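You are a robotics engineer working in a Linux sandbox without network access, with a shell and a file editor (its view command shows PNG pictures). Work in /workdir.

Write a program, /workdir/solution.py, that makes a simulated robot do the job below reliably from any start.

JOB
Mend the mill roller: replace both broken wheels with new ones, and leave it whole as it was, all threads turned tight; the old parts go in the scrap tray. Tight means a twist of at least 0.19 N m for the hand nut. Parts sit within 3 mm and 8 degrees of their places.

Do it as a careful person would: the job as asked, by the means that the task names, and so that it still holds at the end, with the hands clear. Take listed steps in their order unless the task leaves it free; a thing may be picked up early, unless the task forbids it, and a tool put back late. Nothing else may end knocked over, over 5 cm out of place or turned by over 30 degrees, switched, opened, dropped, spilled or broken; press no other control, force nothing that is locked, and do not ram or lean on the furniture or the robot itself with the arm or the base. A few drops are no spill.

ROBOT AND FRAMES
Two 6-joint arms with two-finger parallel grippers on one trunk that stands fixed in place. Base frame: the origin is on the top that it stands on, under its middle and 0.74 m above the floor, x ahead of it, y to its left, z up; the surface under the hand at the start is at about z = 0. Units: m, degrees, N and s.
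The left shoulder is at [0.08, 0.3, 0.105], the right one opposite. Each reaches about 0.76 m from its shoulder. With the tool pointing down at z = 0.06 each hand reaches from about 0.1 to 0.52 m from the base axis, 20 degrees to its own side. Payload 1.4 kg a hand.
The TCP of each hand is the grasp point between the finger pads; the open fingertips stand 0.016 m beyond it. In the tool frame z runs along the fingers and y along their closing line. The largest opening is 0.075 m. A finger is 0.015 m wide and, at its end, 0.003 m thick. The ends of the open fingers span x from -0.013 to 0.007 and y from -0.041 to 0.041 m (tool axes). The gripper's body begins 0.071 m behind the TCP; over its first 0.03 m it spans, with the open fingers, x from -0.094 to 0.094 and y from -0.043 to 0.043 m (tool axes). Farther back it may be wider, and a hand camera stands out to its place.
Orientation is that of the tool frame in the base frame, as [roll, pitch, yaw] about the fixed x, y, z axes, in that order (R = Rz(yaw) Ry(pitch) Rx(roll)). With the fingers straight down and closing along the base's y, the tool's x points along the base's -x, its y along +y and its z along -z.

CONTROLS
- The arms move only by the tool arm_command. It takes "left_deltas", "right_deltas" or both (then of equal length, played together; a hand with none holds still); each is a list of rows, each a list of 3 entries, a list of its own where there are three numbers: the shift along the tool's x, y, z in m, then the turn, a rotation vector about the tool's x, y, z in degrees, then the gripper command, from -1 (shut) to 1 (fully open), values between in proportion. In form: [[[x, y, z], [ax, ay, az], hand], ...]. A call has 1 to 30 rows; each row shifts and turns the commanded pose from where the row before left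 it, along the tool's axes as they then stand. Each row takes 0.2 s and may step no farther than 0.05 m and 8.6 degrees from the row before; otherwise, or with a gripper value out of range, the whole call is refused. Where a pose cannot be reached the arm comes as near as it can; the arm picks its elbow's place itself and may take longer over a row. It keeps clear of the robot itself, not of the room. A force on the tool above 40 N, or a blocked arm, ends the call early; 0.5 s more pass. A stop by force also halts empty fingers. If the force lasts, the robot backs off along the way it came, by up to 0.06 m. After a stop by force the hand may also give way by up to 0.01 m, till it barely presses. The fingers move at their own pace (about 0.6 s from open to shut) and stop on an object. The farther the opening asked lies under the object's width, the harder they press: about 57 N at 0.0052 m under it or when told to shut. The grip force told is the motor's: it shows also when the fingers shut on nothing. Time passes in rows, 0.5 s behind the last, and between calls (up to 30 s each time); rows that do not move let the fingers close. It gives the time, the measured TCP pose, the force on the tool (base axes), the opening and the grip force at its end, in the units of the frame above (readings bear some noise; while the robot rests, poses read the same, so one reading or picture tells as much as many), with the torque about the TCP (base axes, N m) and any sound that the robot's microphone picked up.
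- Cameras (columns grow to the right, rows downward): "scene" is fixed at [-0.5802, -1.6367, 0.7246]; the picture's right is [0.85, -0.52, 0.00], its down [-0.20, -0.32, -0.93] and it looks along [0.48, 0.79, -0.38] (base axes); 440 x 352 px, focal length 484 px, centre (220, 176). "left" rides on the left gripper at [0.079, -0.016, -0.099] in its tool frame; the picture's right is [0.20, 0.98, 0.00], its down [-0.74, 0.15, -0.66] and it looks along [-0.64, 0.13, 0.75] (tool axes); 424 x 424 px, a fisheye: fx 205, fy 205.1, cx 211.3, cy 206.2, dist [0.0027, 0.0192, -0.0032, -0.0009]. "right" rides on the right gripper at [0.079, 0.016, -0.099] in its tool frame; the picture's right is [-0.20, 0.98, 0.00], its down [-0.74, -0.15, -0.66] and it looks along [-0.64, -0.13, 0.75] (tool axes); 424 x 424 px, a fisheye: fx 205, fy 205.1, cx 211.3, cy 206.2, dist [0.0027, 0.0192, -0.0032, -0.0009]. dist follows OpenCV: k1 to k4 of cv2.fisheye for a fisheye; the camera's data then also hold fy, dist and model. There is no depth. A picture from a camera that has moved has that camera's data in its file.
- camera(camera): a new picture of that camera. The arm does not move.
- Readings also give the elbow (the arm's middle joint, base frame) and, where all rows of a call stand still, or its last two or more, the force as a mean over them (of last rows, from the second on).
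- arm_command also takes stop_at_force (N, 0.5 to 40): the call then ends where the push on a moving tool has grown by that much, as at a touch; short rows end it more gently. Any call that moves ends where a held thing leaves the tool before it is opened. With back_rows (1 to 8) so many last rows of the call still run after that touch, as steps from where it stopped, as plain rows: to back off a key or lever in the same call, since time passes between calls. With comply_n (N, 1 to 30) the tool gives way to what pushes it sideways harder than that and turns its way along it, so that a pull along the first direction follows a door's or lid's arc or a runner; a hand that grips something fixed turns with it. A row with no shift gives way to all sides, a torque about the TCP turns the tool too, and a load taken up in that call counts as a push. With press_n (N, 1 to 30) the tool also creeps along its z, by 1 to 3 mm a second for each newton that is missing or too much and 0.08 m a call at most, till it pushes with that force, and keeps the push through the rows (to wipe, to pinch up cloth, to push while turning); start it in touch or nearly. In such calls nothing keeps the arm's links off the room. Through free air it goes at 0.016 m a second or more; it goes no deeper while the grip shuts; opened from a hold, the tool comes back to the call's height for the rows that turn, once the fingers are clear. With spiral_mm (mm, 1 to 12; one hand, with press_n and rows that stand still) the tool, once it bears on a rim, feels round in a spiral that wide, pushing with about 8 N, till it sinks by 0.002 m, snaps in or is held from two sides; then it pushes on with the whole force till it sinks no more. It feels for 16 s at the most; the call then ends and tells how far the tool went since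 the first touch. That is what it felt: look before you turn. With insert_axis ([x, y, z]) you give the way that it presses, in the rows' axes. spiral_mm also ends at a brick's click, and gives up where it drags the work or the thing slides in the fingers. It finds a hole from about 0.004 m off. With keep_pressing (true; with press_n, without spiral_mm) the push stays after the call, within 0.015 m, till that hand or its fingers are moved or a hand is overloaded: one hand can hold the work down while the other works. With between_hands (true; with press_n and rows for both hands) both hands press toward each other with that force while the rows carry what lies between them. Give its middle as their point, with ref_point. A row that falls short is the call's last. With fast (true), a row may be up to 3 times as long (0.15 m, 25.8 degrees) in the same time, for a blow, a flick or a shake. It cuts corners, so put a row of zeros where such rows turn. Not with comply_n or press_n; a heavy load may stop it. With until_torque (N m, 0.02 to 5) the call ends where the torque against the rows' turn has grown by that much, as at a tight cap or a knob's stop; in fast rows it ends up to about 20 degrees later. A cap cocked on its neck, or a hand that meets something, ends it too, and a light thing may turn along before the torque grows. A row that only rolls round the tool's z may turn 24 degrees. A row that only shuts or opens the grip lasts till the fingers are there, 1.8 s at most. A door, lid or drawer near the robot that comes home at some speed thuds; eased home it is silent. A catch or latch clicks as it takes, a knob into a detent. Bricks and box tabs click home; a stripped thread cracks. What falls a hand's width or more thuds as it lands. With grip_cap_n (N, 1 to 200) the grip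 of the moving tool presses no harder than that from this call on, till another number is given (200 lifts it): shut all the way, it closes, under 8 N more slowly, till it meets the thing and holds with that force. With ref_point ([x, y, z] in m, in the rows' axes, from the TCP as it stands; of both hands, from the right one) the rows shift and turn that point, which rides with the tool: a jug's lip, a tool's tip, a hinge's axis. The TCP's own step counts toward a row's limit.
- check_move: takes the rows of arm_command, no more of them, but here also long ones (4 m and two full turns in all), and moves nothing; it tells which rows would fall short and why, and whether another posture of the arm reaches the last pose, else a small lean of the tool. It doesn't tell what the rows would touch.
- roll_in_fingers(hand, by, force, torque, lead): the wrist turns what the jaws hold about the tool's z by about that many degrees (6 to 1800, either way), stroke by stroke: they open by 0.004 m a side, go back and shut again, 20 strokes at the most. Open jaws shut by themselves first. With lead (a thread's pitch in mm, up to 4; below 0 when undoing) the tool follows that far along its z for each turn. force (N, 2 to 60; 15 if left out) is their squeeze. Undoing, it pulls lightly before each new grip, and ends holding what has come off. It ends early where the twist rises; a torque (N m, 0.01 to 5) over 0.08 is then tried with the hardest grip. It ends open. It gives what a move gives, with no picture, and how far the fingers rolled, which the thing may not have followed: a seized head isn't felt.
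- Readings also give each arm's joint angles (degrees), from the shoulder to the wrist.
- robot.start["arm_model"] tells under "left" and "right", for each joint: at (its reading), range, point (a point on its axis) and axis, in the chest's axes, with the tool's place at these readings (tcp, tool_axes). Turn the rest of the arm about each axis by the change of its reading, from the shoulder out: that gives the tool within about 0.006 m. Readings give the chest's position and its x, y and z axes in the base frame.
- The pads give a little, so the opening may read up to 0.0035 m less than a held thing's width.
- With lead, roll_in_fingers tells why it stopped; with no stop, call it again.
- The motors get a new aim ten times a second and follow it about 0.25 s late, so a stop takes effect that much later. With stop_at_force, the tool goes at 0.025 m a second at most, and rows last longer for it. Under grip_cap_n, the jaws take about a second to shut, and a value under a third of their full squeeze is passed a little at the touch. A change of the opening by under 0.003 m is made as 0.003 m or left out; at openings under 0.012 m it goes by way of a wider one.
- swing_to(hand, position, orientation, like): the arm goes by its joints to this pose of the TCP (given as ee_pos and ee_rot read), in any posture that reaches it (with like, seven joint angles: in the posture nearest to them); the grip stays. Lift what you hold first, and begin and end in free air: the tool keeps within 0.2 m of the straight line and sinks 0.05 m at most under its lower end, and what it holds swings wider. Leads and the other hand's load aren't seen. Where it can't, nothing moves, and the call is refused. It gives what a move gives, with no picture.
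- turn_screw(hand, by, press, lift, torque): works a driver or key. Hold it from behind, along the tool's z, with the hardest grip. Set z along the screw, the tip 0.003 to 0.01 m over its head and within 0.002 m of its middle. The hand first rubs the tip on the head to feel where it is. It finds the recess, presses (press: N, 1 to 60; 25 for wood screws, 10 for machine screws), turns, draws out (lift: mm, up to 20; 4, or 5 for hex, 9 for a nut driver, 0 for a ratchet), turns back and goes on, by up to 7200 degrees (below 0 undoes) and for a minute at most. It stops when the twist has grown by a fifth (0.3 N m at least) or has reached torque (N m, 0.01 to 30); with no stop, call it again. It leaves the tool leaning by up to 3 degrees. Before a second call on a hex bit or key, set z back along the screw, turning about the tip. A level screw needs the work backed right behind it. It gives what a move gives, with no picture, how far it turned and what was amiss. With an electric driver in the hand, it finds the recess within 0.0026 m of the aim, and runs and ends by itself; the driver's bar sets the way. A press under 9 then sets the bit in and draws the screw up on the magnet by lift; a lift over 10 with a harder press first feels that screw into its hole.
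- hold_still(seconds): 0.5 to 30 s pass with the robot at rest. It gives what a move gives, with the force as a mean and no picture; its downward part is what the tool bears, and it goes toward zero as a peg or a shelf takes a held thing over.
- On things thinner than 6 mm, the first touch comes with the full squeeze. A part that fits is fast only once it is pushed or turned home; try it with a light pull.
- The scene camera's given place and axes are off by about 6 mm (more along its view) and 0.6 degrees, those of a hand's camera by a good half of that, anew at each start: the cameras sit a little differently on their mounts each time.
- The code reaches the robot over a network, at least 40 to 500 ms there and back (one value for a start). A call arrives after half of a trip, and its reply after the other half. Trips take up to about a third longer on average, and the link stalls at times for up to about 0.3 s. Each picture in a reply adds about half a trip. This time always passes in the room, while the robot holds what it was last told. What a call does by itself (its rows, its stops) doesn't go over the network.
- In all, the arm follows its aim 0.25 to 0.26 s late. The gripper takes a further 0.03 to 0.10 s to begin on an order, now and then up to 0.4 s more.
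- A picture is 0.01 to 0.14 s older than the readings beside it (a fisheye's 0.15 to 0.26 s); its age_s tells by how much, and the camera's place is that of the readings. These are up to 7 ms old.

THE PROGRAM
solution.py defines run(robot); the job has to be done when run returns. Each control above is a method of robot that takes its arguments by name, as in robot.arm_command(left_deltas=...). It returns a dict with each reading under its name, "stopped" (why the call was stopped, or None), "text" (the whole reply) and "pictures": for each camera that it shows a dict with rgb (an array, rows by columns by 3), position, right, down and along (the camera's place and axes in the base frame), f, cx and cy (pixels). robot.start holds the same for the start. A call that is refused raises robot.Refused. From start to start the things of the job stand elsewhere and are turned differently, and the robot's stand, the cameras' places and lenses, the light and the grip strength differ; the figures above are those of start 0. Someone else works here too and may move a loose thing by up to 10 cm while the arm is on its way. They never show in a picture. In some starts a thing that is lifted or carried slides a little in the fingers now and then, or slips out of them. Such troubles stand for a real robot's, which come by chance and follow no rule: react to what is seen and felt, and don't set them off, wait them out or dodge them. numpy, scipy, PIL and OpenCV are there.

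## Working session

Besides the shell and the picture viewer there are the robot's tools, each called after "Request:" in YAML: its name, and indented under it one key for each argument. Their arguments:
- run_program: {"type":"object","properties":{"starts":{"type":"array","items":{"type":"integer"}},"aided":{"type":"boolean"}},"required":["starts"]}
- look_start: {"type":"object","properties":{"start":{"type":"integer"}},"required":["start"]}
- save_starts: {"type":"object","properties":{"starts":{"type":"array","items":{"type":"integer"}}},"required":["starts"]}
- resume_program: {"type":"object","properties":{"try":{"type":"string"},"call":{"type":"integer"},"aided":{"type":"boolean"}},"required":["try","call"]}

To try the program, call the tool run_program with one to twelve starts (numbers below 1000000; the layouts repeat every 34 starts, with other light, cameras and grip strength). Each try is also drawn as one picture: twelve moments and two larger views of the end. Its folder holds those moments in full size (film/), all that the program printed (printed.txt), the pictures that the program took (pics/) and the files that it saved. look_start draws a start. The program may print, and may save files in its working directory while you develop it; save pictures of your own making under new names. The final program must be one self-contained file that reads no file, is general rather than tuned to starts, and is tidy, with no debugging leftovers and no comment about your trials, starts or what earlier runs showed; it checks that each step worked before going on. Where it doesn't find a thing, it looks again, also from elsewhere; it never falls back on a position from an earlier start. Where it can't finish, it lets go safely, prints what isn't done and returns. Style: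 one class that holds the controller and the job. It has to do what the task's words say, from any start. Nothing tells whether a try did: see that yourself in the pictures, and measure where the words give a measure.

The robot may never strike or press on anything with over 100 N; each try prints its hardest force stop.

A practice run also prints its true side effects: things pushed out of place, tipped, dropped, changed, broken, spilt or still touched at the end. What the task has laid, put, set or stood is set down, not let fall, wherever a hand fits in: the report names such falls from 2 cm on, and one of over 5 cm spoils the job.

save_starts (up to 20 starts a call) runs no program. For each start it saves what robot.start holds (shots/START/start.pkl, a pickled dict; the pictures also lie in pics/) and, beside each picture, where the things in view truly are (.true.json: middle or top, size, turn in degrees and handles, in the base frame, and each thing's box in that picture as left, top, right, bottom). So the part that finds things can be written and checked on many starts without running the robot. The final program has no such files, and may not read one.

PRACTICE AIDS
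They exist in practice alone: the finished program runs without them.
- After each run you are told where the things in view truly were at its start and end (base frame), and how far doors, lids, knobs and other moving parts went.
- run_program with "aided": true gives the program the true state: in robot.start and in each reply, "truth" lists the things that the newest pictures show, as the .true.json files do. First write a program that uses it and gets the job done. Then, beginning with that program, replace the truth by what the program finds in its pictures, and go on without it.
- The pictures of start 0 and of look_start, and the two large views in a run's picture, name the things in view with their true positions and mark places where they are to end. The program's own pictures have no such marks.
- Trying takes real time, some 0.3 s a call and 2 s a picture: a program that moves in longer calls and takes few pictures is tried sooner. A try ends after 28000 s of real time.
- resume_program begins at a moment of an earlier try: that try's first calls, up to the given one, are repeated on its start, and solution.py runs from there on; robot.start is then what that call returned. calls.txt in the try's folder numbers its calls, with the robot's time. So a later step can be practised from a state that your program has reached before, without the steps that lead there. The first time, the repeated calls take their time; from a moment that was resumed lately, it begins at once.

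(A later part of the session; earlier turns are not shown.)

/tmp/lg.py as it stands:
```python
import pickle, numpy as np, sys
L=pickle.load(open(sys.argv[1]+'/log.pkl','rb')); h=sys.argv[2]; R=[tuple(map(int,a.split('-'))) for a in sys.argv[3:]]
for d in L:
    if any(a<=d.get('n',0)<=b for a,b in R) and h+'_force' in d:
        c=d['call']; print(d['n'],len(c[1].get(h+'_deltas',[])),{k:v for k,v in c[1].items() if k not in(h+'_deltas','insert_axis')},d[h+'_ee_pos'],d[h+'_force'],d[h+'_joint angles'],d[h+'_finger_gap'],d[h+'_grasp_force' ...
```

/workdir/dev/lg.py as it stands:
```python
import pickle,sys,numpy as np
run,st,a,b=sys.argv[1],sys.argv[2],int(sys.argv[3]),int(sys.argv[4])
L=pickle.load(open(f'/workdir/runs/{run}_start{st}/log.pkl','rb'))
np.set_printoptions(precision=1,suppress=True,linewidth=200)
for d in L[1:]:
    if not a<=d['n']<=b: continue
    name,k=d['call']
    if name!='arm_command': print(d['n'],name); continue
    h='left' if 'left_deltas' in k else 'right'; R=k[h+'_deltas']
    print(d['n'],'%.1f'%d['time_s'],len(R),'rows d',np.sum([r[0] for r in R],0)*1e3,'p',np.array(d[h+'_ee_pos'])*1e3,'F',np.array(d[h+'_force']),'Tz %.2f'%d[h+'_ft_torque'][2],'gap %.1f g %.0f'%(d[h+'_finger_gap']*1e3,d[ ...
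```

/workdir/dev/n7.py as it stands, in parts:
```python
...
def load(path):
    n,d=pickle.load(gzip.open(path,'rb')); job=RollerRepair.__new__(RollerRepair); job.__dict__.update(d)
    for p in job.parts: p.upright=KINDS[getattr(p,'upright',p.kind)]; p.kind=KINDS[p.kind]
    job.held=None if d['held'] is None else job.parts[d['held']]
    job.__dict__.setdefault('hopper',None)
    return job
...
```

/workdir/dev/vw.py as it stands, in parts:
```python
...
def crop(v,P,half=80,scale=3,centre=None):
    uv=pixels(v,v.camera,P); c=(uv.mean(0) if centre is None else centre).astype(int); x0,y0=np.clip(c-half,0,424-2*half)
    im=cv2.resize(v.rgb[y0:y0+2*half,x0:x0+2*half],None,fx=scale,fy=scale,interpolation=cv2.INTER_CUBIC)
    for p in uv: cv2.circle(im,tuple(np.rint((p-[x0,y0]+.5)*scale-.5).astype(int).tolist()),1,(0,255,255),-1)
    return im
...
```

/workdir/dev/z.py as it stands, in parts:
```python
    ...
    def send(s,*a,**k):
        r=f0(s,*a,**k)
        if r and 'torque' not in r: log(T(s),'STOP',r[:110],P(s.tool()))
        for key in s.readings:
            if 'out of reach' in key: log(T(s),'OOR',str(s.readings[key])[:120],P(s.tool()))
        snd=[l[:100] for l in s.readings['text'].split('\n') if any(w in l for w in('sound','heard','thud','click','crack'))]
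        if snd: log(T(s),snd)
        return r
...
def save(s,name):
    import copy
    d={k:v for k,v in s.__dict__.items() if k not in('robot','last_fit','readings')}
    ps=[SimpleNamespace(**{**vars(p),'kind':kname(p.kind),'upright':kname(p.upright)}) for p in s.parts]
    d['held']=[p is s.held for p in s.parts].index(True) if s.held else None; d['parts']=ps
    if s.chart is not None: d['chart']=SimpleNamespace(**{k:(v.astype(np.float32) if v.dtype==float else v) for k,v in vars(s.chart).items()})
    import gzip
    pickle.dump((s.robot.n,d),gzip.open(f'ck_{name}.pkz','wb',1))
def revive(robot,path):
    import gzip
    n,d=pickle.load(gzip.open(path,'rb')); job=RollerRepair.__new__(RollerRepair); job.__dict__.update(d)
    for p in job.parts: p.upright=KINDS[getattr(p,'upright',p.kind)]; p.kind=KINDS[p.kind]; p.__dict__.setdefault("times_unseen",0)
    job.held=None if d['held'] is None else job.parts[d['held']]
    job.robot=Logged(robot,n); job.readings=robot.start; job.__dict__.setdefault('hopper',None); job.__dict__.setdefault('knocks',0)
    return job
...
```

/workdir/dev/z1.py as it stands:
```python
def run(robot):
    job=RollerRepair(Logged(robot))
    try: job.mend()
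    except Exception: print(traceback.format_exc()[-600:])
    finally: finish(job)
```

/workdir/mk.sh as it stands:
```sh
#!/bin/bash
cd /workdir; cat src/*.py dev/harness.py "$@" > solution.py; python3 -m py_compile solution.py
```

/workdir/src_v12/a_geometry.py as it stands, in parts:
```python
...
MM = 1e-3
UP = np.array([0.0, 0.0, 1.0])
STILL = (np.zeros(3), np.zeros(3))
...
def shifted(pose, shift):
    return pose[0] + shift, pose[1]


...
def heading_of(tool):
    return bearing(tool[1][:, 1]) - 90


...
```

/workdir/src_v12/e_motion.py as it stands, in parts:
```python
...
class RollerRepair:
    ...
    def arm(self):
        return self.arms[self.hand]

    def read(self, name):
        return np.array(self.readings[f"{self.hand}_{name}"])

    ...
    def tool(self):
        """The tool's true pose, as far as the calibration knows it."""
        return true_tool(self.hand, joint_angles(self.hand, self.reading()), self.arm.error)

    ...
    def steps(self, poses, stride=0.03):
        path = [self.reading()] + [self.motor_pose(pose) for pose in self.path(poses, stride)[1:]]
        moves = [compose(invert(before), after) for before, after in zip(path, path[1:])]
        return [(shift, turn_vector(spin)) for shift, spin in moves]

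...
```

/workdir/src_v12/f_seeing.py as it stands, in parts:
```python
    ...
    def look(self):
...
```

View /workdir/pics/t.png

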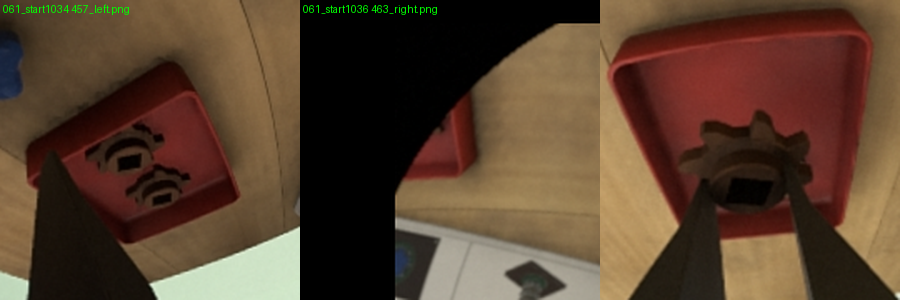

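Request:
run_program:
  starts: [1042,1043,1044,1045,1046,1047,1049,1050,1051,1052,1053,1067]

```text
start 1042: the program ran to its end; ended at 1032 s after 577 calls; force stops 0; side effects: none; picture: runs/062_start1042/film.png
truly, at the start (base frame, m): crusher wheel middle [0.225, -0.2, 0.034], turned -90.0 degrees; crusher wheel middle [0.225, -0.2, 0.061], turned -90.0 degrees; crusher wheel middle [0.321, -0.116, 0.009], turned 5.0 degrees; drive gear middle [0.225, -0.2, 0.141], turned -90.0 degrees; hand nut middle [0.223, -0.2, 0.163], turned -90.0 degrees; broken wheel middle [0.225, -0.2, 0.088], turned -90.0 degrees; broken wheel middle [0.225, -0.2, 0.115], turned -90.0 degrees; scrap top [0.19, -0.5, 0.004], turned -90.0 degrees; apple mill hopper middle [0.5, 0.24, 0.072], turned -82.0 degrees; leaflet middle [0.468, -0.483, 0.133], turned -75.0 degrees; scrap tray middle [0.19, -0.5, 0.015], turned -90.0 degrees
truly, at the end (base frame, m): crusher wheel middle [0.225, -0.2, 0.034], turned -90.0 degrees; crusher wheel middle [0.225, -0.2, 0.061], turned -90.0 degrees; crusher wheel middle [0.225, -0.2, 0.088], turned 0.0 degrees; crusher wheel middle [0.225, -0.2, 0.115], turned 0.0 degrees; drive gear middle [0.225, -0.2, 0.141], turned -89.0 degrees; hand nut middle [0.224, -0.199, 0.163], turned -134.0 degrees; scrap tray middle [0.19, -0.5, 0.015], turned -90.0 degrees; leaflet middle [0.468, -0.483, 0.133], turned -75.0 degrees; apple mill hopper middle [0.5, 0.24, 0.072], turned -82.0 degrees
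The roller is mended.

start 1043: the program ran to its end; ended at 988 s after 566 calls; force stops 0; side effects: none; picture: runs/062_start1043/film.png
truly, at the start (base frame, m): crusher wheel middle [0.225, -0.2, 0.034], turned -90.0 degrees; spacer middle [0.225, -0.2, 0.048], turned -90.0 degrees; crusher wheel middle [0.225, -0.2, 0.061], turned -90.0 degrees; spacer middle [0.225, -0.2, 0.075], turned -90.0 degrees; crusher wheel middle [0.134, 0.075, 0.009], turned -143.0 degrees; spacer middle [0.225, -0.2, 0.101], turned -90.0 degrees; crusher wheel middle [0.292, -0.055, 0.009], turned 37.0 degrees; spacer middle [0.225, -0.2, 0.128], turned -90.0 degrees; drive gear middle [0.225, -0.2, 0.141], turned -90.0 degrees; hand nut middle [0.223, -0.2, 0.163], turned -88.0 degrees; broken wheel middle [0.225, -0.2, 0.088], turned -90.0 degrees; broken wheel middle [0.225, -0.2, 0.115], turned -90.0 degrees; scrap top [0.19, -0.5, 0.004], turned -90.0 degrees; leaflet middle [0.45, -0.42, 0.133], turned -109.0 degrees; apple mill hopper middle [0.5, 0.24, 0.072], turned -82.0 degrees; scrap tray middle [0.19, -0.5, 0.015], turned -90.0 degrees
truly, at the end (base frame, m): crusher wheel middle [0.225, -0.2, 0.034], turned -90.0 degrees; spacer middle [0.225, -0.2, 0.048], turned -90.0 degrees; crusher wheel middle [0.225, -0.2, 0.061], turned -90.0 degrees; spacer middle [0.225, -0.2, 0.075], turned -90.0 degrees; crusher wheel middle [0.225, -0.2, 0.088], turned -180.0 degrees; spacer middle [0.225, -0.2, 0.101], turned -91.0 degrees; crusher wheel middle [0.225, -0.2, 0.115], turned 0.0 degrees; spacer middle [0.225, -0.2, 0.128], turned -90.0 degrees; drive gear middle [0.225, -0.2, 0.141], turned -89.0 degrees; hand nut middle [0.225,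 -0.202, 0.163], turned 8.0 degrees; broken wheel middle [0.191, -0.537, 0.013], turned 153.0 degrees; broken wheel middle [0.19, -0.47, 0.013], turned 149.0 degrees; scrap top [0.19, -0.5, 0.004], turned -90.0 degrees; leaflet middle [0.45, -0.42, 0.133], turned -109.0 degrees; scrap tray middle [0.19, -0.5, 0.015], turned -90.0 degrees
The roller is mended.

start 1044: the program ran to its end; ended at 1138 s after 597 calls; force stops 0; side effects: none; picture: runs/062_start1044/film.png
truly, at the start (base frame, m): crusher wheel middle [0.225, -0.15, 0.034], turned -90.0 degrees; spacer middle [0.225, -0.15, 0.048], turned -90.0 degrees; crusher wheel middle [0.225, -0.15, 0.061], turned -90.0 degrees; spacer middle [0.225, -0.15, 0.075], turned -90.0 degrees; spacer middle [0.225, -0.15, 0.101], turned -90.0 degrees; crusher wheel middle [0.242, 0.063, 0.009], turned -17.0 degrees; spacer middle [0.225, -0.15, 0.128], turned -90.0 degrees; drive gear middle [0.225, -0.15, 0.141], turned -90.0 degrees; hand nut middle [0.223, -0.15, 0.163], turned -90.0 degrees; broken wheel middle [0.225, -0.15, 0.088], turned -90.0 degrees; broken wheel middle [0.225, -0.15, 0.115], turned -90.0 degrees; scrap top [0.19, -0.45, 0.004], turned -90.0 degrees; leaflet middle [0.421, -0.439, 0.133], turned -100.0 degrees; apple mill hopper middle [0.5, 0.29, 0.072], turned -82.0 degrees; scrap tray middle [0.19, -0.45, 0.015], turned -90.0 degrees
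truly, at the end (base frame, m): crusher wheel middle [0.225, -0.15, 0.034], turned -90.0 degrees; spacer middle [0.225, -0.15, 0.048], turned -90.0 degrees; crusher wheel middle [0.225, -0.15, 0.061], turned -90.0 degrees; spacer middle [0.225, -0.15, 0.075], turned -90.0 degrees; crusher wheel middle [0.225, -0.15, 0.088], turned -90.0 degrees; spacer middle [0.225, -0.15, 0.101], turned -90.0 degrees; crusher wheel middle [0.225, -0.15, 0.115], turned 0.0 degrees; spacer middle [0.225, -0.15, 0.128], turned -89.0 degrees; drive gear middle [0.225, -0.15, 0.141], turned -89.0 degrees; hand nut middle [0.224, -0.151, 0.163], turned -52.0 degrees; broken wheel middle [0.191, -0.484, 0.013], turned 129.0 degrees; broken wheel middle [0.193, -0.414, 0.013], turned 158.0 degrees; scrap top [0.19, -0.45, 0.004], turned -90.0 degrees; scrap tray middle [0.19, -0.45, 0.015], turned -90.0 degrees; leaflet middle [0.421, -0.439, 0.133], turned -100.0 degrees; apple mill hopper middle [0.5, 0.29, 0.072], turned -82.0 degrees
Trying again: the new wheel slipped out of the fingers
The roller is mended.

start 1045: the program ran to its end; ended at 1036 s after 571 calls; force stops 0; side effects: none; picture: runs/062_start1045/film.png
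truly, at the start (base frame, m): crusher wheel middle [0.225, -0.2, 0.034], turned -90.0 degrees; crusher wheel middle [0.225, -0.2, 0.061], turned -90.0 degrees; crusher wheel middle [0.186, -0.027, 0.009], turned -81.0 degrees; crusher wheel middle [0.266, 0.192, 0.009], turned -172.0 degrees; drive gear middle [0.225, -0.2, 0.141], turned -90.0 degrees; hand nut middle [0.223, -0.2, 0.163], turned -90.0 degrees; broken wheel middle [0.225, -0.2, 0.088], turned -90.0 degrees; broken wheel middle [0.225, -0.2, 0.115], turned -90.0 degrees; scrap top [0.19, -0.5, 0.004], turned -90.0 degrees; apple mill hopper middle [0.5, 0.24, 0.072], turned -82.0 degrees; leaflet middle [0.409, -0.495, 0.133], turned -93.0 degrees; scrap tray middle [0.19, -0.5, 0.015], turned -90.0 degrees
truly, at the end (base frame, m): crusher wheel middle [0.225, -0.2, 0.034], turned -90.0 degrees; crusher wheel middle [0.225, -0.2, 0.061], turned -90.0 degrees; crusher wheel middle [0.225, -0.2, 0.115], turned -90.0 degrees; crusher wheel middle [0.225, -0.2, 0.088], turned -179.0 degrees; drive gear middle [0.225, -0.2, 0.141], turned -89.0 degrees; hand nut middle [0.224, -0.201, 0.163], turned -35.0 degrees; broken wheel middle [0.192, -0.465, 0.013], turned 157.0 degrees; broken wheel middle [0.192, -0.535, 0.013], turned 151.0 degrees; scrap top [0.19, -0.5, 0.004], turned -90.0 degrees; leaflet middle [0.409, -0.495, 0.133], turned -93.0 degrees; scrap tray middle [0.19, -0.5, 0.015], turned -90.0 degrees; apple mill hopper middle [0.5, 0.24, 0.072], turned -82.0 degrees
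Trying again: the spacer is not where it was
The roller is mended.

start 1046: the program ran to its end; ended at 1274 s after 569 calls; force stops 0; side effects: none; picture: runs/062_start1046/film.png
truly, at the start (base frame, m): crusher wheel middle [0.225, -0.2, 0.034], turned -90.0 degrees; crusher wheel middle [0.225, -0.2, 0.061], turned -90.0 degrees; crusher wheel middle [0.152, 0.166, 0.009], turned 4.0 degrees; crusher wheel middle [0.111, -0.145, 0.009], turned 100.0 degrees; drive gear middle [0.225, -0.2, 0.141], turned -90.0 degrees; hand nut middle [0.223, -0.2, 0.163], turned -90.0 degrees; broken wheel middle [0.225, -0.2, 0.088], turned -90.0 degrees; broken wheel middle [0.225, -0.2, 0.115], turned -90.0 degrees; leaflet middle [0.49, -0.318, 0.133], turned -92.0 degrees; apple mill hopper middle [0.5, 0.24, 0.072], turned -82.0 degrees; scrap tray middle [0.19, -0.5, 0.015], turned -90.0 degrees
truly, at the end (base frame, m): crusher wheel middle [0.225, -0.2, 0.034], turned -90.0 degrees; crusher wheel middle [0.225, -0.2, 0.061], turned -90.0 degrees; crusher wheel middle [0.225, -0.2, 0.088], turned -90.0 degrees; crusher wheel middle [0.225, -0.2, 0.115], turned 0.0 degrees; drive gear middle [0.225, -0.2, 0.141], turned -89.0 degrees; hand nut middle [0.224, -0.202, 0.163], turned -27.0 degrees; broken wheel middle [0.187, -0.468, 0.013], turned 158.0 degrees; leaflet middle [0.49, -0.318, 0.133], turned -92.0 degrees; scrap tray middle [0.19, -0.5, 0.015], turned -90.0 degrees; apple mill hopper middle [0.5, 0.24, 0.072], turned -82.0 degrees
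The roller is mended.

start 1047: the program ran to its end; ended at 1056 s after 574 calls; force stops 0; side effects: none; picture: runs/062_start1047/film.png
truly, at the start (base frame, m): crusher wheel middle [0.225, -0.15, 0.034], turned -90.0 degrees; crusher wheel middle [0.225, -0.15, 0.061], turned -90.0 degrees; spacer middle [0.225, -0.15, 0.075], turned -90.0 degrees; crusher wheel middle [0.013, -0.12, 0.009], turned 15.0 degrees; spacer middle [0.225, -0.15, 0.101], turned -90.0 degrees; crusher wheel middle [0.347, 0.052, 0.009], turned -173.0 degrees; spacer middle [0.225, -0.15, 0.128], turned -90.0 degrees; drive gear middle [0.225, -0.15, 0.141], turned -90.0 degrees; hand nut middle [0.223, -0.15, 0.163], turned -90.0 degrees; broken wheel middle [0.225, -0.15, 0.088], turned -90.0 degrees; broken wheel middle [0.225, -0.15, 0.115], turned -90.0 degrees; apple mill hopper middle [0.5, 0.29, 0.072], turned -82.0 degrees; leaflet middle [0.506, -0.4, 0.133], turned -85.0 degrees; scrap tray middle [0.19, -0.45, 0.015], turned -90.0 degrees
truly, at the end (base frame, m): crusher wheel middle [0.225, -0.15, 0.034], turned -90.0 degrees; crusher wheel middle [0.225, -0.15, 0.061], turned -90.0 degrees; spacer middle [0.225, -0.15, 0.075], turned -90.0 degrees; crusher wheel middle [0.225, -0.15, 0.088], turned 180.0 degrees; spacer middle [0.225, -0.15, 0.101], turned -90.0 degrees; crusher wheel middle [0.225, -0.15, 0.115], turned -180.0 degrees; spacer middle [0.225, -0.15, 0.128], turned -89.0 degrees; drive gear middle [0.225, -0.15, 0.141], turned -89.0 degrees; hand nut middle [0.223, -0.15, 0.163], turned -78.0 degrees; scrap tray middle [0.19, -0.45, 0.015], turned -90.0 degrees; leaflet middle [0.506, -0.4, 0.133], turned -85.0 degrees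; apple mill hopper middle [0.5, 0.29, 0.072], turned -82.0 degrees
The roller is mended.

start 1049: the program ran to its end; ended at 1069 s after 586 calls; force stops 0; side effects: none; picture: runs/062_start1049/film.png
truly, at the start (base frame, m): crusher wheel middle [0.225, -0.2, 0.034], turned -90.0 degrees; crusher wheel middle [0.225, -0.2, 0.061], turned -90.0 degrees; crusher wheel middle [0.146, 0.021, 0.009], turned -130.0 degrees; crusher wheel middle [0.407, -0.015, 0.009], turned -122.0 degrees; drive gear middle [0.225, -0.2, 0.141], turned -90.0 degrees; hand nut middle [0.223, -0.2, 0.163], turned -90.0 degrees; broken wheel middle [0.225, -0.2, 0.088], turned -90.0 degrees; broken wheel middle [0.225, -0.2, 0.115], turned -90.0 degrees; scrap top [0.19, -0.5, 0.004], turned -90.0 degrees; leaflet middle [0.419, -0.384, 0.133], turned -105.0 degrees; apple mill hopper middle [0.5, 0.24, 0.072], turned -82.0 degrees; scrap tray middle [0.19, -0.5, 0.015], turned -90.0 degrees
truly, at the end (base frame, m): crusher wheel middle [0.225, -0.2, 0.034], turned -90.0 degrees; crusher wheel middle [0.225, -0.2, 0.061], turned -90.0 degrees; crusher wheel middle [0.225, -0.2, 0.088], turned -180.0 degrees; crusher wheel middle [0.225, -0.2, 0.115], turned -90.0 degrees; drive gear middle [0.225, -0.2, 0.141], turned -89.0 degrees; hand nut middle [0.224, -0.199, 0.163], turned -138.0 degrees; broken wheel middle [0.194, -0.533, 0.013], turned 150.0 degrees; broken wheel middle [0.19, -0.463, 0.013], turned 130.0 degrees; scrap top [0.19, -0.5, 0.004], turned -90.0 degrees; leaflet middle [0.419, -0.384, 0.133], turned -105.0 degrees; scrap tray middle [0.19, -0.5, 0.015], turned -90.0 degrees; apple mill hopper middle [0.5, 0.24, 0.072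], turned -82.0 degrees
The roller is mended.

start 1050: the program ran to its end; ended at 920 s after 487 calls; force stops 0; side effects: none; picture: runs/062_start1050/film.png
truly, at the start (base frame, m): crusher wheel middle [0.225, -0.15, 0.034], turned -90.0 degrees; crusher wheel middle [0.225, -0.15, 0.061], turned -90.0 degrees; crusher wheel middle [0.369, -0.048, 0.009], turned 70.0 degrees; crusher wheel middle [0.11, 0.112, 0.009], turned 4.0 degrees; broken wheel middle [0.225, -0.15, 0.088], turned -90.0 degrees; scrap top [0.19, -0.45, 0.004], turned -90.0 degrees; apple mill hopper middle [0.5, 0.29, 0.072], turned -82.0 degrees; leaflet middle [0.428, -0.529, 0.133], turned -83.0 degrees; scrap tray middle [0.19, -0.45, 0.015], turned -90.0 degrees
truly, at the end (base frame, m): crusher wheel middle [0.225, -0.15, 0.034], turned -90.0 degrees; crusher wheel middle [0.225, -0.15, 0.061], turned -90.0 degrees; crusher wheel middle [0.225, -0.15, 0.115], turned 90.0 degrees; crusher wheel middle [0.225, -0.15, 0.088], turned -90.0 degrees; drive gear middle [0.225, -0.15, 0.141], turned -89.0 degrees; hand nut middle [0.224, -0.151, 0.163], turned -44.0 degrees; apple mill hopper middle [0.5, 0.29, 0.072], turned -82.0 degrees; scrap tray middle [0.19, -0.45, 0.015], turned -90.0 degrees
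The roller is mended.

start 1051: the program ran to its end; ended at 1044 s after 579 calls; force stops 0; side effects: none; picture: runs/062_start1051/film.png
truly, at the start (base frame, m): crusher wheel middle [0.225, -0.2, 0.034], turned -90.0 degrees; crusher wheel middle [0.225, -0.2, 0.061], turned -90.0 degrees; crusher wheel middle [0.23, -0.049, 0.009], turned 36.0 degrees; crusher wheel middle [0.425, -0.025, 0.009], turned 129.0 degrees; broken wheel middle [0.225, -0.2, 0.088], turned -90.0 degrees; broken wheel middle [0.225, -0.2, 0.115], turned -90.0 degrees; apple mill hopper middle [0.5, 0.24, 0.072], turned -82.0 degrees; leaflet middle [0.426, -0.543, 0.133], turned -95.0 degrees; scrap tray middle [0.19, -0.5, 0.015], turned -90.0 degrees
truly, at the end (base frame, m): crusher wheel middle [0.225, -0.2, 0.034], turned -90.0 degrees; crusher wheel middle [0.225, -0.2, 0.061], turned -90.0 degrees; crusher wheel middle [0.225, -0.2, 0.088], turned 0.0 degrees; crusher wheel middle [0.225, -0.2, 0.115], turned 90.0 degrees; drive gear middle [0.225, -0.2, 0.141], turned -89.0 degrees; hand nut middle [0.225, -0.202, 0.163], turned 8.0 degrees; scrap tray middle [0.19, -0.5, 0.015], turned -90.0 degrees; apple mill hopper middle [0.5, 0.24, 0.072], turned -82.0 degrees; leaflet middle [0.426, -0.543, 0.133], turned -95.0 degrees
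Trying again: the new wheel slipped out of the fingers
Trying again: the new wheel is not where it was
The roller is mended.

start 1052: the program ran to its end; ended at 1072 s after 588 calls; force stops 0; side effects: none; picture: runs/062_start1052/film.png
truly, at the start (base frame, m): crusher wheel middle [0.225, -0.2, 0.034], turned -90.0 degrees; spacer middle [0.225, -0.2, 0.048], turned -90.0 degrees; crusher wheel middle [0.225, -0.2, 0.061], turned -90.0 degrees; spacer middle [0.225, -0.2, 0.075], turned -90.0 degrees; crusher wheel middle [0.147, 0.189, 0.009], turned -65.0 degrees; spacer middle [0.225, -0.2, 0.101], turned -90.0 degrees; crusher wheel middle [0.02, -0.107, 0.009], turned 125.0 degrees; spacer middle [0.225, -0.2, 0.128], turned -90.0 degrees; drive gear middle [0.225, -0.2, 0.141], turned -90.0 degrees; hand nut middle [0.223, -0.2, 0.163], turned -90.0 degrees; broken wheel middle [0.225, -0.2, 0.088], turned -90.0 degrees; broken wheel middle [0.225, -0.2, 0.115], turned -90.0 degrees; scrap top [0.19, -0.5, 0.004], turned -90.0 degrees; leaflet middle [0.478, -0.354, 0.133], turned -103.0 degrees; apple mill hopper middle [0.5, 0.24, 0.072], turned -82.0 degrees; scrap tray middle [0.19, -0.5, 0.015], turned -90.0 degrees
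truly, at the end (base frame, m): crusher wheel middle [0.225, -0.2, 0.034], turned -90.0 degrees; spacer middle [0.225, -0.2, 0.048], turned -90.0 degrees; crusher wheel middle [0.225, -0.2, 0.061], turned -90.0 degrees; spacer middle [0.225, -0.2, 0.075], turned -90.0 degrees; crusher wheel middle [0.225, -0.2, 0.088], turned 180.0 degrees; spacer middle [0.225, -0.2, 0.101], turned -90.0 degrees; crusher wheel middle [0.225, -0.2, 0.115], turned 0.0 degrees; spacer middle [0.225, -0.2, 0.128], turned -90.0 degrees; drive gear middle [0.225, -0.2, 0.141], turned -88.0 degrees; hand nut middle [0.223, -0.2, 0.163], turned -100.0 degrees; broken wheel middle [0.191, -0.465, 0.013], turned 158.0 degrees; broken wheel middle [0.19, -0.535, 0.013], turned 163.0 degrees; scrap top [0.19, -0.5, 0.004], turned -90.0 degrees; leaflet middle [0.478, -0.354, 0.133], turned -103.0 degrees; scrap tray middle [0.19, -0.5, 0.015], turned -90.0 degrees; apple mill hopper middle [0.5, 0.24, 0.072], turned -82.0 degrees
The roller is mended.

start 1053: the program ran to its end; ended at 1391 s after 687 calls; force stops 0; side effects: none; picture: runs/062_start1053/film.png
truly, at the start (base frame, m): crusher wheel middle [0.225, -0.2, 0.034], turned -90.0 degrees; crusher wheel middle [0.225, -0.2, 0.061], turned -90.0 degrees; crusher wheel middle [0.306, -0.077, 0.009], turned 44.0 degrees; crusher wheel middle [0.166, 0.012, 0.009], turned 48.0 degrees; drive gear middle [0.225, -0.2, 0.141], turned -90.0 degrees; hand nut middle [0.223, -0.2, 0.163], turned -90.0 degrees; broken wheel middle [0.225, -0.2, 0.088], turned -90.0 degrees; broken wheel middle [0.225, -0.2, 0.115], turned -90.0 degrees; scrap top [0.19, -0.5, 0.004], turned -90.0 degrees; leaflet middle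 [0.446, -0.448, 0.133], turned -89.0 degrees; apple mill hopper middle [0.5, 0.24, 0.072], turned -82.0 degrees; scrap tray middle [0.19, -0.5, 0.015], turned -90.0 degrees
truly, at the end (base frame, m): crusher wheel middle [0.225, -0.2, 0.034], turned -90.0 degrees; crusher wheel middle [0.225, -0.2, 0.061], turned -90.0 degrees; crusher wheel middle [0.225, -0.2, 0.115], turned 90.0 degrees; crusher wheel middle [0.225, -0.2, 0.088], turned 0.0 degrees; drive gear middle [0.225, -0.2, 0.141], turned -89.0 degrees; hand nut middle [0.227, -0.201, 0.163], turned 72.0 degrees; leaflet middle [0.446, -0.448, 0.133], turned -89.0 degrees; scrap tray middle [0.19, -0.5, 0.015], turned -90.0 degrees; apple mill hopper middle [0.5, 0.24, 0.072], turned -82.0 degrees
Trying again: the hand nut was missed by the fingers
Trying again: the hand nut is not where it was
The roller is mended.

start 1067: the program ran to its end; ended at 896 s after 470 calls; force stops 0; side effects: none; picture: runs/062_start1067/film.png
truly, at the start (base frame, m): crusher wheel middle [0.225, -0.15, 0.034], turned -90.0 degrees; spacer middle [0.225, -0.15, 0.048], turned -90.0 degrees; crusher wheel middle [0.225, -0.15, 0.061], turned -90.0 degrees; spacer middle [0.225, -0.15, 0.075], turned -90.0 degrees; crusher wheel middle [0.218, -0.016, 0.009], turned 90.0 degrees; spacer middle [0.225, -0.15, 0.101], turned -90.0 degrees; crusher wheel middle [0.275, 0.156, 0.009], turned 74.0 degrees; spacer middle [0.225, -0.15, 0.128], turned -90.0 degrees; drive gear middle [0.225, -0.15, 0.141], turned -90.0 degrees; hand nut middle [0.223, -0.15, 0.163], turned -90.0 degrees; broken wheel middle [0.225, -0.15, 0.088], turned -90.0 degrees; broken wheel middle [0.225, -0.15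, 0.115], turned -90.0 degrees; scrap top [0.19, -0.45, 0.004], turned -90.0 degrees; apple mill hopper middle [0.5, 0.29, 0.072], turned -82.0 degrees; leaflet middle [0.447, -0.473, 0.133], turned -76.0 degrees; scrap tray middle [0.19, -0.45, 0.015], turned -90.0 degrees
truly, at the end (base frame, m): crusher wheel middle [0.225, -0.15, 0.034], turned -90.0 degrees; spacer middle [0.225, -0.15, 0.048], turned -90.0 degrees; crusher wheel middle [0.225, -0.15, 0.061], turned -90.0 degrees; spacer middle [0.225, -0.15, 0.075], turned -90.0 degrees; crusher wheel middle [0.225, -0.15, 0.115], turned 89.0 degrees; spacer middle [0.225, -0.15, 0.101], turned -90.0 degrees; crusher wheel middle [0.225, -0.15, 0.088], turned 90.0 degrees; spacer middle [0.225, -0.15, 0.128], turned -91.0 degrees; drive gear middle [0.225, -0.15, 0.141], turned -89.0 degrees; hand nut middle [0.224, -0.151, 0.163], turned -50.0 degrees; broken wheel middle [0.191, -0.414, 0.013], turned 155.0 degrees; broken wheel middle [0.192, -0.484, 0.013], turned 157.0 degrees; scrap top [0.19, -0.45, 0.004], turned -90.0 degrees; scrap tray middle [0.19, -0.45, 0.015], turned -90.0 degrees; apple mill hopper middle [0.5, 0.29, 0.072], turned -82.0 degrees; leaflet middle [0.447, -0.473, 0.133], turned -76.0 degrees
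The roller is mended.
```

```bash
cd /workdir && tail -9 runs/062_start1053/calls.txt | cut -c1-260; ls runs/062_start1053 ; ls runs/062_start1053/pics | head -5; cat runs/062_start1053/pics/$(ls runs/062_start1053/pics | grep json | tail -1) | cut -c1-400; cat > /tmp/tray2.py <<'E'
import sys,glob,json,numpy as np
from PIL import Image,ImageDraw
ds=sys.argv[1:]; W=250; n=min(6,len(ds)); im=Image.new('RGB',(W*n,W*((len(ds)+n-1)//n)))
for i,d in enumerate(ds):
    fs=sorted([f for f in glob.glob(d+'/pics/*.png') if 'scene' not in f],key=lambda f:int(f.split('/')[-1].split('_')[0]))
    def red(f):
        a=np.asarray(Image.open(f).convert('RGB')).astype(float)[20:230,120:300]; return (a[...,0]>1.9*a[...,1]+10).mean()
    f=[f for f in fs if red(f)>0.2][-1]
    t=Image.open(f).crop((90,10,330,250)).resize((W,W),Image.LANCZOS); ImageDraw.Draw(t).text((3,3),d[5:]+' '+f.split('/')[-1],fill=(0,255,0)); im.paste(t,(W*(i%n),W*(i//n)))
im.save('/workdir/pics/t.png')
E
python3 /tmp/tray2.py runs/062_start10{42,46,47,50,51,53}
```

```text
679 1378.7 s arm_command
680 1380.2 s arm_command
681 1381.6 s arm_command
682 1383.1 s arm_command
683 1384.5 s arm_command
684 1386.0 s arm_command
685 1387.7 s arm_command
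686 1388.9 s arm_command
687 1390.9 s arm_command
calls.txt
film
film.png
pics
printed.txt
solution.py
000_left.json
000_left.png
000_right.json
000_right.png
000_scene.json
{"position": [0.1874, -0.3005, 0.2417], "right": [-0.9077, 0.4154, 0.0595], "down": [0.2809, 0.4962, 0.8215], "along": [0.3118, 0.7624, -0.567], "f": 205.0, "cx": 211.3, "cy": 206.2, "fy": 205.1, "dist": [0.0027, 0.0192, -0.0032, -0.0009], "model": "fisheye", "age_s": 0.223}
```

View /workdir/pics/t.png

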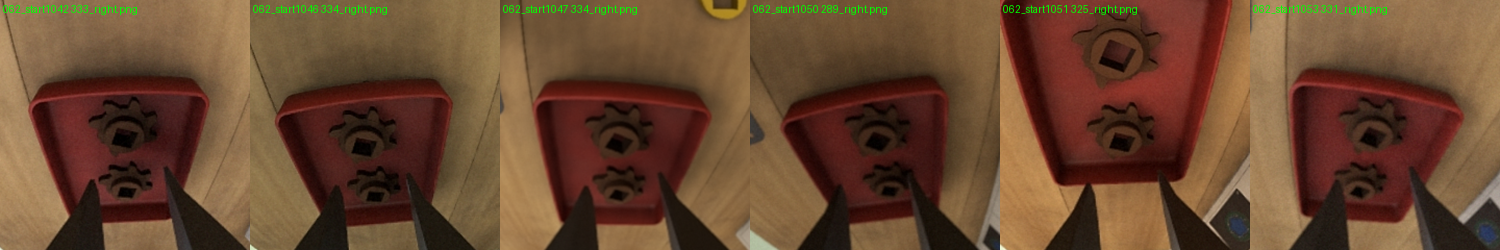

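```bash
cd /workdir && python3 - <<'E'
import glob,json
from PIL import Image,ImageDraw
fs=sorted(glob.glob('runs/062_start1053/pics/*_right.png'),key=lambda f:int(f.split('/')[-1].split('_')[0]))[-32:-14]
W=240; im=Image.new('RGB',(W*6,W*3))
for i,f in enumerate(fs):
    t=Image.open(f).convert('RGB').crop((50,0,370,320)).resize((W,W),Image.LANCZOS); ImageDraw.Draw(t).text((3,3),f.split('/')[-1][:3]+' '+str(json.load(open(f[:-3]+'json'))['position']),fill=(0,255,0)); im.paste(t,(W*(i%6),W*(i//6)))
im.save('pics/t.png')
E
```

```text
(no output)
```

View /workdir/pics/t.png

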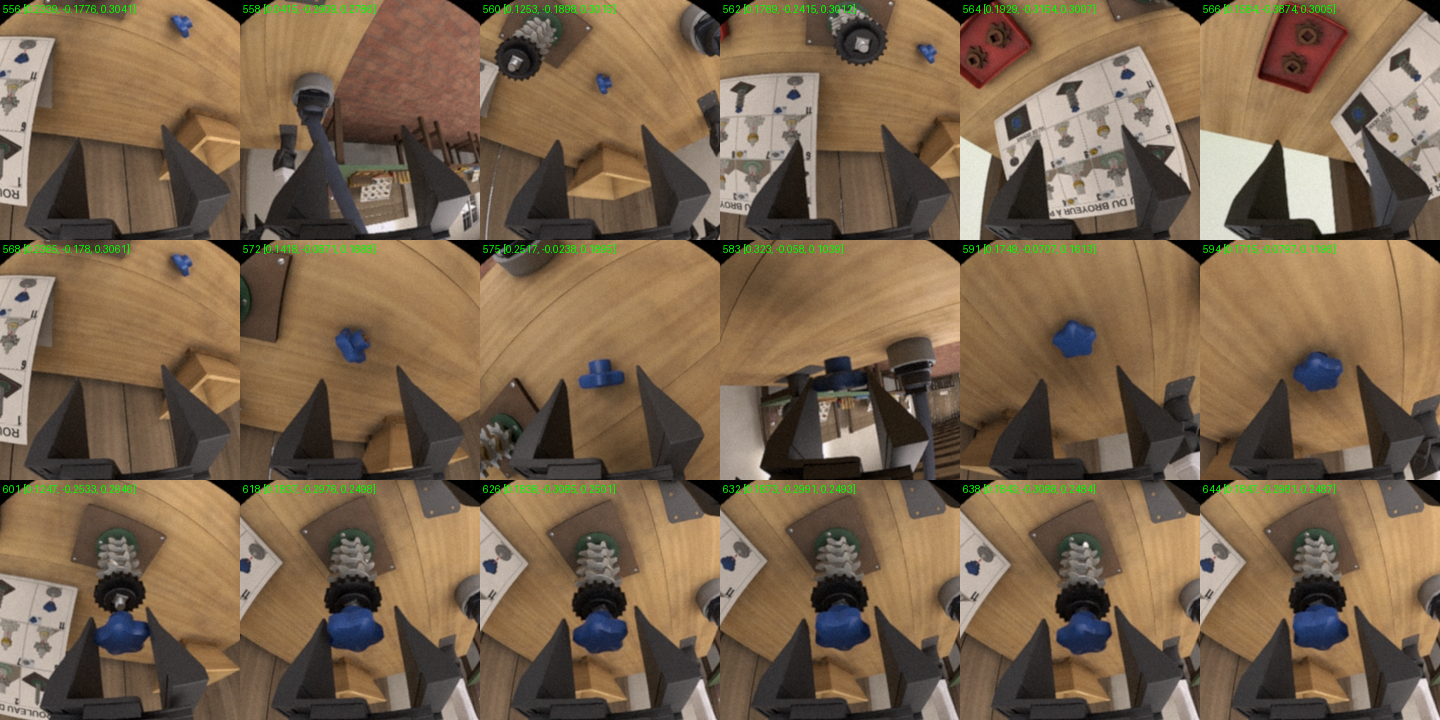

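```bash
cd /workdir && python3 - <<'E'
import glob,json
from PIL import Image,ImageDraw
fs=sorted(glob.glob('runs/062_start1053/pics/*_right.png'),key=lambda f:int(f.split('/')[-1].split('_')[0]))[-50:-32]
W=240; im=Image.new('RGB',(W*6,W*3))
for i,f in enumerate(fs):
    t=Image.open(f).convert('RGB').crop((50,0,370,320)).resize((W,W),Image.LANCZOS); ImageDraw.Draw(t).text((3,3),f.split('/')[-1][:3]+' '+str(json.load(open(f[:-3]+'json'))['position']),fill=(0,255,0)); im.paste(t,(W*(i%6),W*(i//6)))
im.save('pics/t.png')
E
```

```text
(no output)
```

View /workdir/pics/t.png

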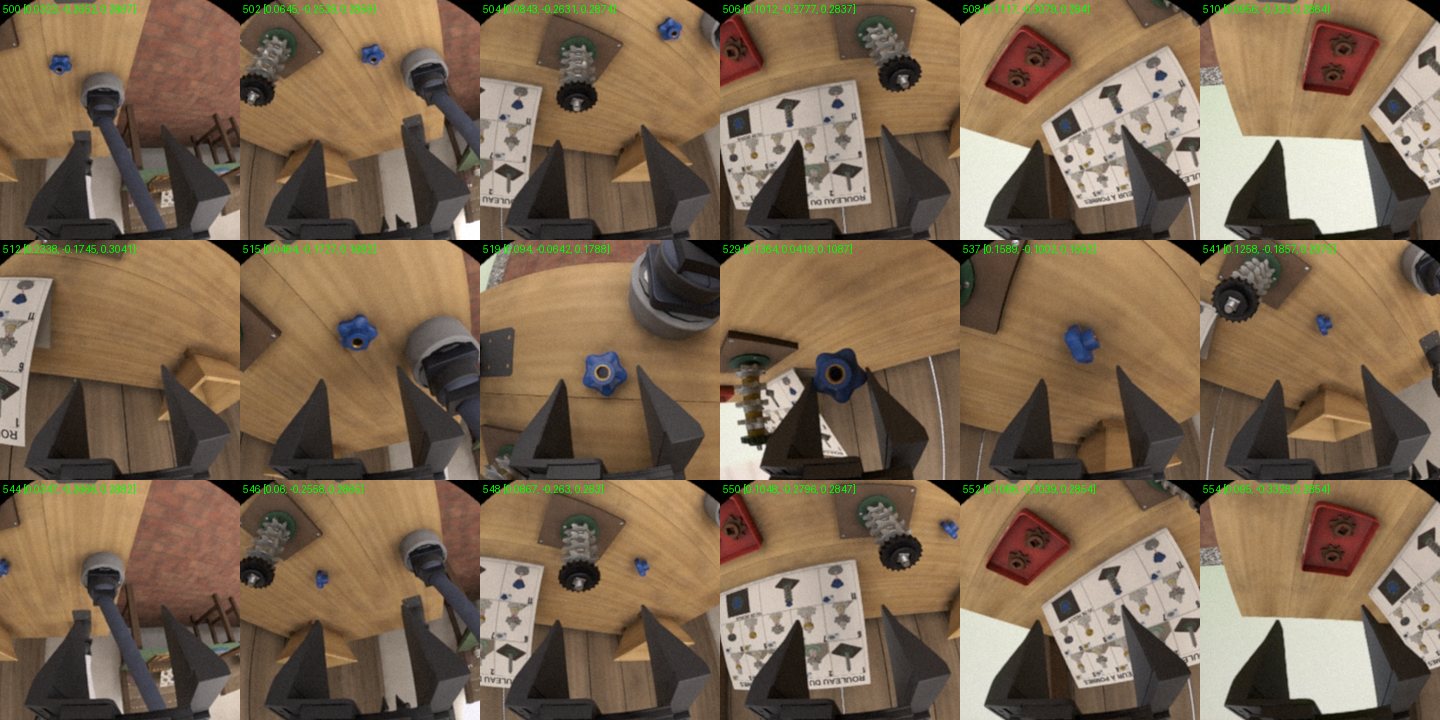

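```bash
cd /workdir && python3 - <<'E'
import glob,json
from PIL import Image,ImageDraw
fs=sorted(glob.glob('runs/062_start1053/pics/*_right.png'),key=lambda f:int(f.split('/')[-1].split('_')[0]))[-58:-50]
W=320; im=Image.new('RGB',(W*4,W*2))
for i,f in enumerate(fs):
    t=Image.open(f).convert('RGB').crop((50,0,370,320)).resize((W,W),Image.LANCZOS); ImageDraw.Draw(t).text((3,3),f.split('/')[-1][:3]+' '+str(json.load(open(f[:-3]+'json'))['position']),fill=(0,255,0)); im.paste(t,(W*(i%4),W*(i//4)))
im.save('pics/t.png')
E
grep -n "camera" runs/062_start1053/calls.txt | tail -58 | head -9 | tr '\n' ';'
```

```text
389:389 765.7 s camera;394:394 776.4 s camera;405:405 796.6 s camera;407:407 799.5 s camera;415:415 814.0 s camera;434:434 848.3 s camera;442:442 861.9 s camera;444:444 864.3 s camera;446:446 868.7 s camera;
```

View /workdir/pics/t.png

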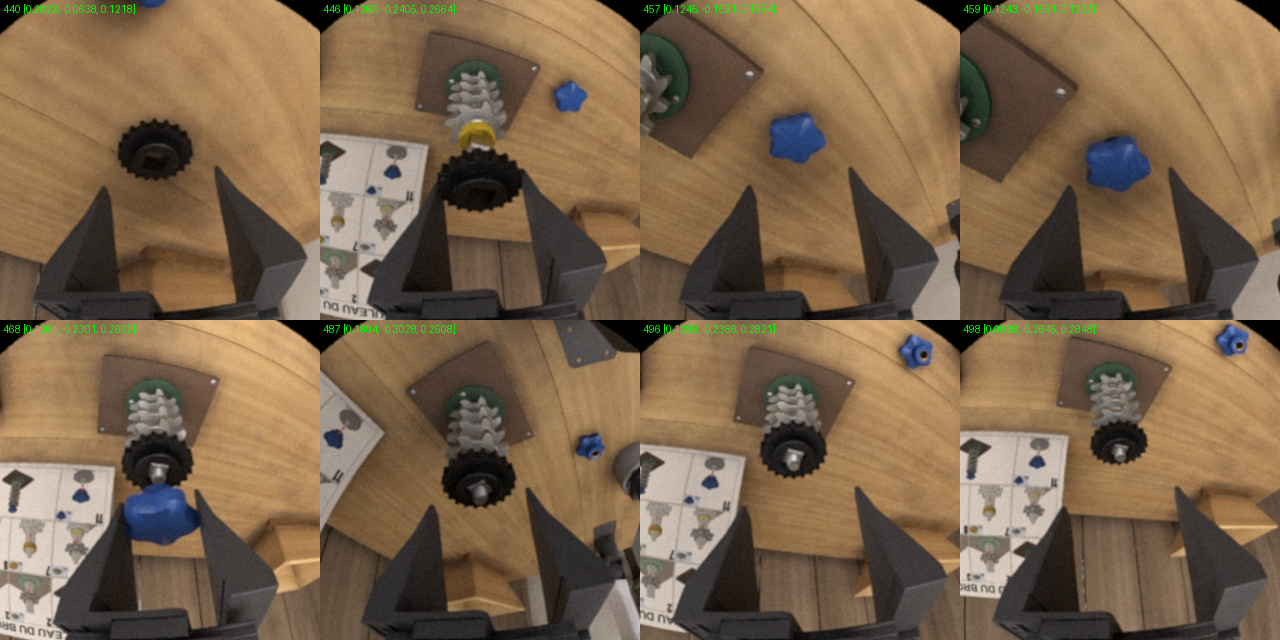

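```bash
cd /workdir && sed -n 414,436p runs/062_start1053/calls.txt | tr '\n' ';'; cp solution.py keep/final_062.py; ./mk.sh dev/z.py dev/z1.py
```

```text
414 813.6 s arm_command;415 814.0 s camera;416 817.3 s arm_command;417 818.5 s arm_command;418 819.8 s arm_command;419 821.0 s arm_command;420 823.5 s arm_command;421 825.3 s arm_command;422 827.1 s arm_command;423 829.0 s arm_command;424 830.8 s arm_command;425 832.6 s arm_command;426 834.5 s arm_command;427 836.3 s arm_command;428 837.7 s arm_command;429 839.1 s arm_command;430 840.2 s arm_command;431 841.4 s arm_command;432 843.6 s arm_command;433 848.0 s arm_command;434 848.3 s camera;435 849.8 s arm_command;436 853.2 s arm_command;
```

Request:
run_program:
  starts: [1053]

```text
start 1053: the program ran to its end; ended at 1150 s after 569 calls; force stops 0; side effects: none; picture: runs/063_start1053/film.png
truly, at the start (base frame, m): crusher wheel middle [0.225, -0.2, 0.034], turned -90.0 degrees; crusher wheel middle [0.225, -0.2, 0.061], turned -90.0 degrees; crusher wheel middle [0.306, -0.077, 0.009], turned 44.0 degrees; crusher wheel middle [0.166, 0.012, 0.009], turned 48.0 degrees; drive gear middle [0.225, -0.2, 0.141], turned -90.0 degrees; hand nut middle [0.223, -0.2, 0.163], turned -90.0 degrees; broken wheel middle [0.225, -0.2, 0.088], turned -90.0 degrees; broken wheel middle [0.225, -0.2, 0.115], turned -90.0 degrees; scrap top [0.19, -0.5, 0.004], turned -90.0 degrees; leaflet middle [0.446, -0.448, 0.133], turned -89.0 degrees; apple mill hopper middle [0.5, 0.24, 0.072], turned -82.0 degrees; scrap tray middle [0.19, -0.5, 0.015], turned -90.0 degrees
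truly, at the end (base frame, m): crusher wheel middle [0.225, -0.2, 0.034], turned -90.0 degrees; crusher wheel middle [0.225, -0.2, 0.061], turned -90.0 degrees; crusher wheel middle [0.225, -0.2, 0.115], turned 90.0 degrees; crusher wheel middle [0.225, -0.2, 0.088], turned 0.0 degrees; drive gear middle [0.225, -0.2, 0.141], turned -89.0 degrees; hand nut middle [0.224, -0.202, 0.163], turned -32.0 degrees; leaflet middle [0.446, -0.448, 0.133], turned -89.0 degrees; scrap tray middle [0.19, -0.5, 0.015], turned -90.0 degrees; apple mill hopper middle [0.5, 0.24, 0.072], turned -82.0 degrees
The roller is mended.
```

```bash
cd /workdir && cat dev/r2.py; CK=$(ls /workdir/runs/063_start1053/ck_mount0_*.pkz | head -1); cat > /tmp/r3.py <<E
def run(robot):
    job=revive(robot,'$CK'); job.arm.gap=0
    def t(tag):
        print(tag,'tcp',job.tool()[0]/MM,'hd %.0f'%heading_of(job.tool()),'F',job.read('force'),'T',job.read('ft_torque'),'gap',job.read('finger_gap'))
    t('start'); job.look()
    for pull in (0.005,0.004,0.004,0.004):
        job.send(job.steps([shifted(job.tool(), pull * UP)]) + [STILL] * 2); t('pull'); job.look()
E
./mk.sh dev/z.py /tmp/r3.py; grep -n -A14 "hand nut HELD" runs/063_start1053/trace.txt | cut -c1-130; N=$(grep "hand nut HELD" runs/063_start1053/trace.txt | tail -1 | awk '{print $1}'); python3 /tmp/lg.py runs/063_start1053 right $((N+11))-$((N+19)) | cut -c1-100
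```

```text
def run(robot):
    job=revive(robot,CK)
    try:
        part=job.parts[PART]
        print(job.persist(partial(getattr(job,STEP),part)), job.persist(job.withdraw))
    except Exception: print(traceback.format_exc()[-900:])
    finally: finish(job)
128: 426  831s examine#40 hand nut HELD (222.8 -198.5 171.6|-119.8 t0.1) got (223.1 -198.7 172.2|-119.6 t0.7) share 0.89 good 51 
129- 430  840s press (4,) {} (226.2 -199.6 157.9|-51.0 t0.2) [ 3.5 -0.3  7.1]
130- 431  841s press (4,) {'rows': 2} (226.0 -199.5 157.7|-68.6 t0.4) [-1.3 -1.7 -0.6]
131- 432  843s press (4,) {'rows': 2} (225.4 -199.5 157.1|-86.9 t0.1) [ 0.9 -1.3  9.3]
132- 433  845s press (4,) {'rows': 2} (225.3 -199.2 157.0|-105.8 t0.4) [-1.8 -2.5  3.9]
133- 434  847s press (4,) {'rows': 2} (225.1 -198.6 156.8|-123.9 t0.3) [ 1.  -0.9  4.1]
134- 435  849s press (4,) {'rows': 2} (225.2 -198.6 156.8|-142.3 t0.3) [-0.3 -1.6  8.9]
135- 436  851s press (4,) {'rows': 2} (225.8 -198.7 156.8|-159.9 t0.3) [-2.  -0.7  4.1]
136- 437  853s press (4,) {'rows': 2} (225.9 -197.9 156.6|-178.9 t0.3) [-1.9 -0.9  3.5]
137- 439  855s nut range 15 [-62.5  62.5]
138- 442  862s examine#41 hand nut exp (225.6 -199.1 158.0|-178.9 t0.0) got (226.2 -200.6 157.3|-174.6 t0.6) share 0.74 good 55 
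139- 445  872s turn -109 (225.8 -199.4 156.9|77.3 t0.0) T 0.10 [-1.  -1.1  0.7] 
140- 448  878s examine#42 hand nut exp (225.8 -199.4 156.9|77.3 t0.0) got (225.8 -200.7 157.2|73.9 t0.2) share 0.78 good 49 
141- 452  887s turn -105 (225.8 -199.7 156.7|-30.3 t0.0) T 0.08 [-1.4 -1.1  2.7] 
142- 455  893s examine#43 hand nut exp (225.8 -199.7 156.7|-30.3 t0.0) got (226.2 -200.5 156.3|-28.0 t0.6) share 0.81 good 60 
437 5 {'press_n': 4} [0.2269, -0.2003, 0.1759] [-1.9, -0.9, 3.5] [31.0, -17.4, 0.0, 106.3, 84.5, 103
438 3 {} [0.2265, -0.2002, 0.177] [-2.0, -2.7, -14.4] [31.0, -16.4, 0.0, 105.4, 85.6, 103.7, 64.9] 0
439 1 {} [0.2264, -0.2004, 0.1764] [3.2, 2.0, 6.3] [31.1, -16.7, 0.0, 105.7, 85.2, 103.7, 65.0] 0.04
440 2 {'grip_cap_n': 200} [0.2265, -0.2005, 0.1765] [0.3, -0.6, -1.1] [31.0, -16.7, 0.0, 105.7, 85.3
441 17 {} [0.2247, -0.2102, 0.1755] [1.7, 1.2, 1.0] [28.0, -20.0, 0.0, 108.3, 80.7, 79.1, -42.9] 0.0
443 2 {} [0.2232, -0.2107, 0.1753] [0.5, 1.0, 1.2] [27.7, -20.0, 0.0, 108.3, 81.7, 77.7, -48.4] 0.06
444 2 {'grip_cap_n': 30} [0.2236, -0.2112, 0.1754] [1.8, 1.7, 1.3] [27.8, -20.0, 0.0, 108.3, 81.8, 7
445 17 {'until_torque': 0.2} [0.2175, -0.1952, 0.1749] [-1.0, -1.1, 0.7] [33.6, -17.9, 0.0, 106.8, 8
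```

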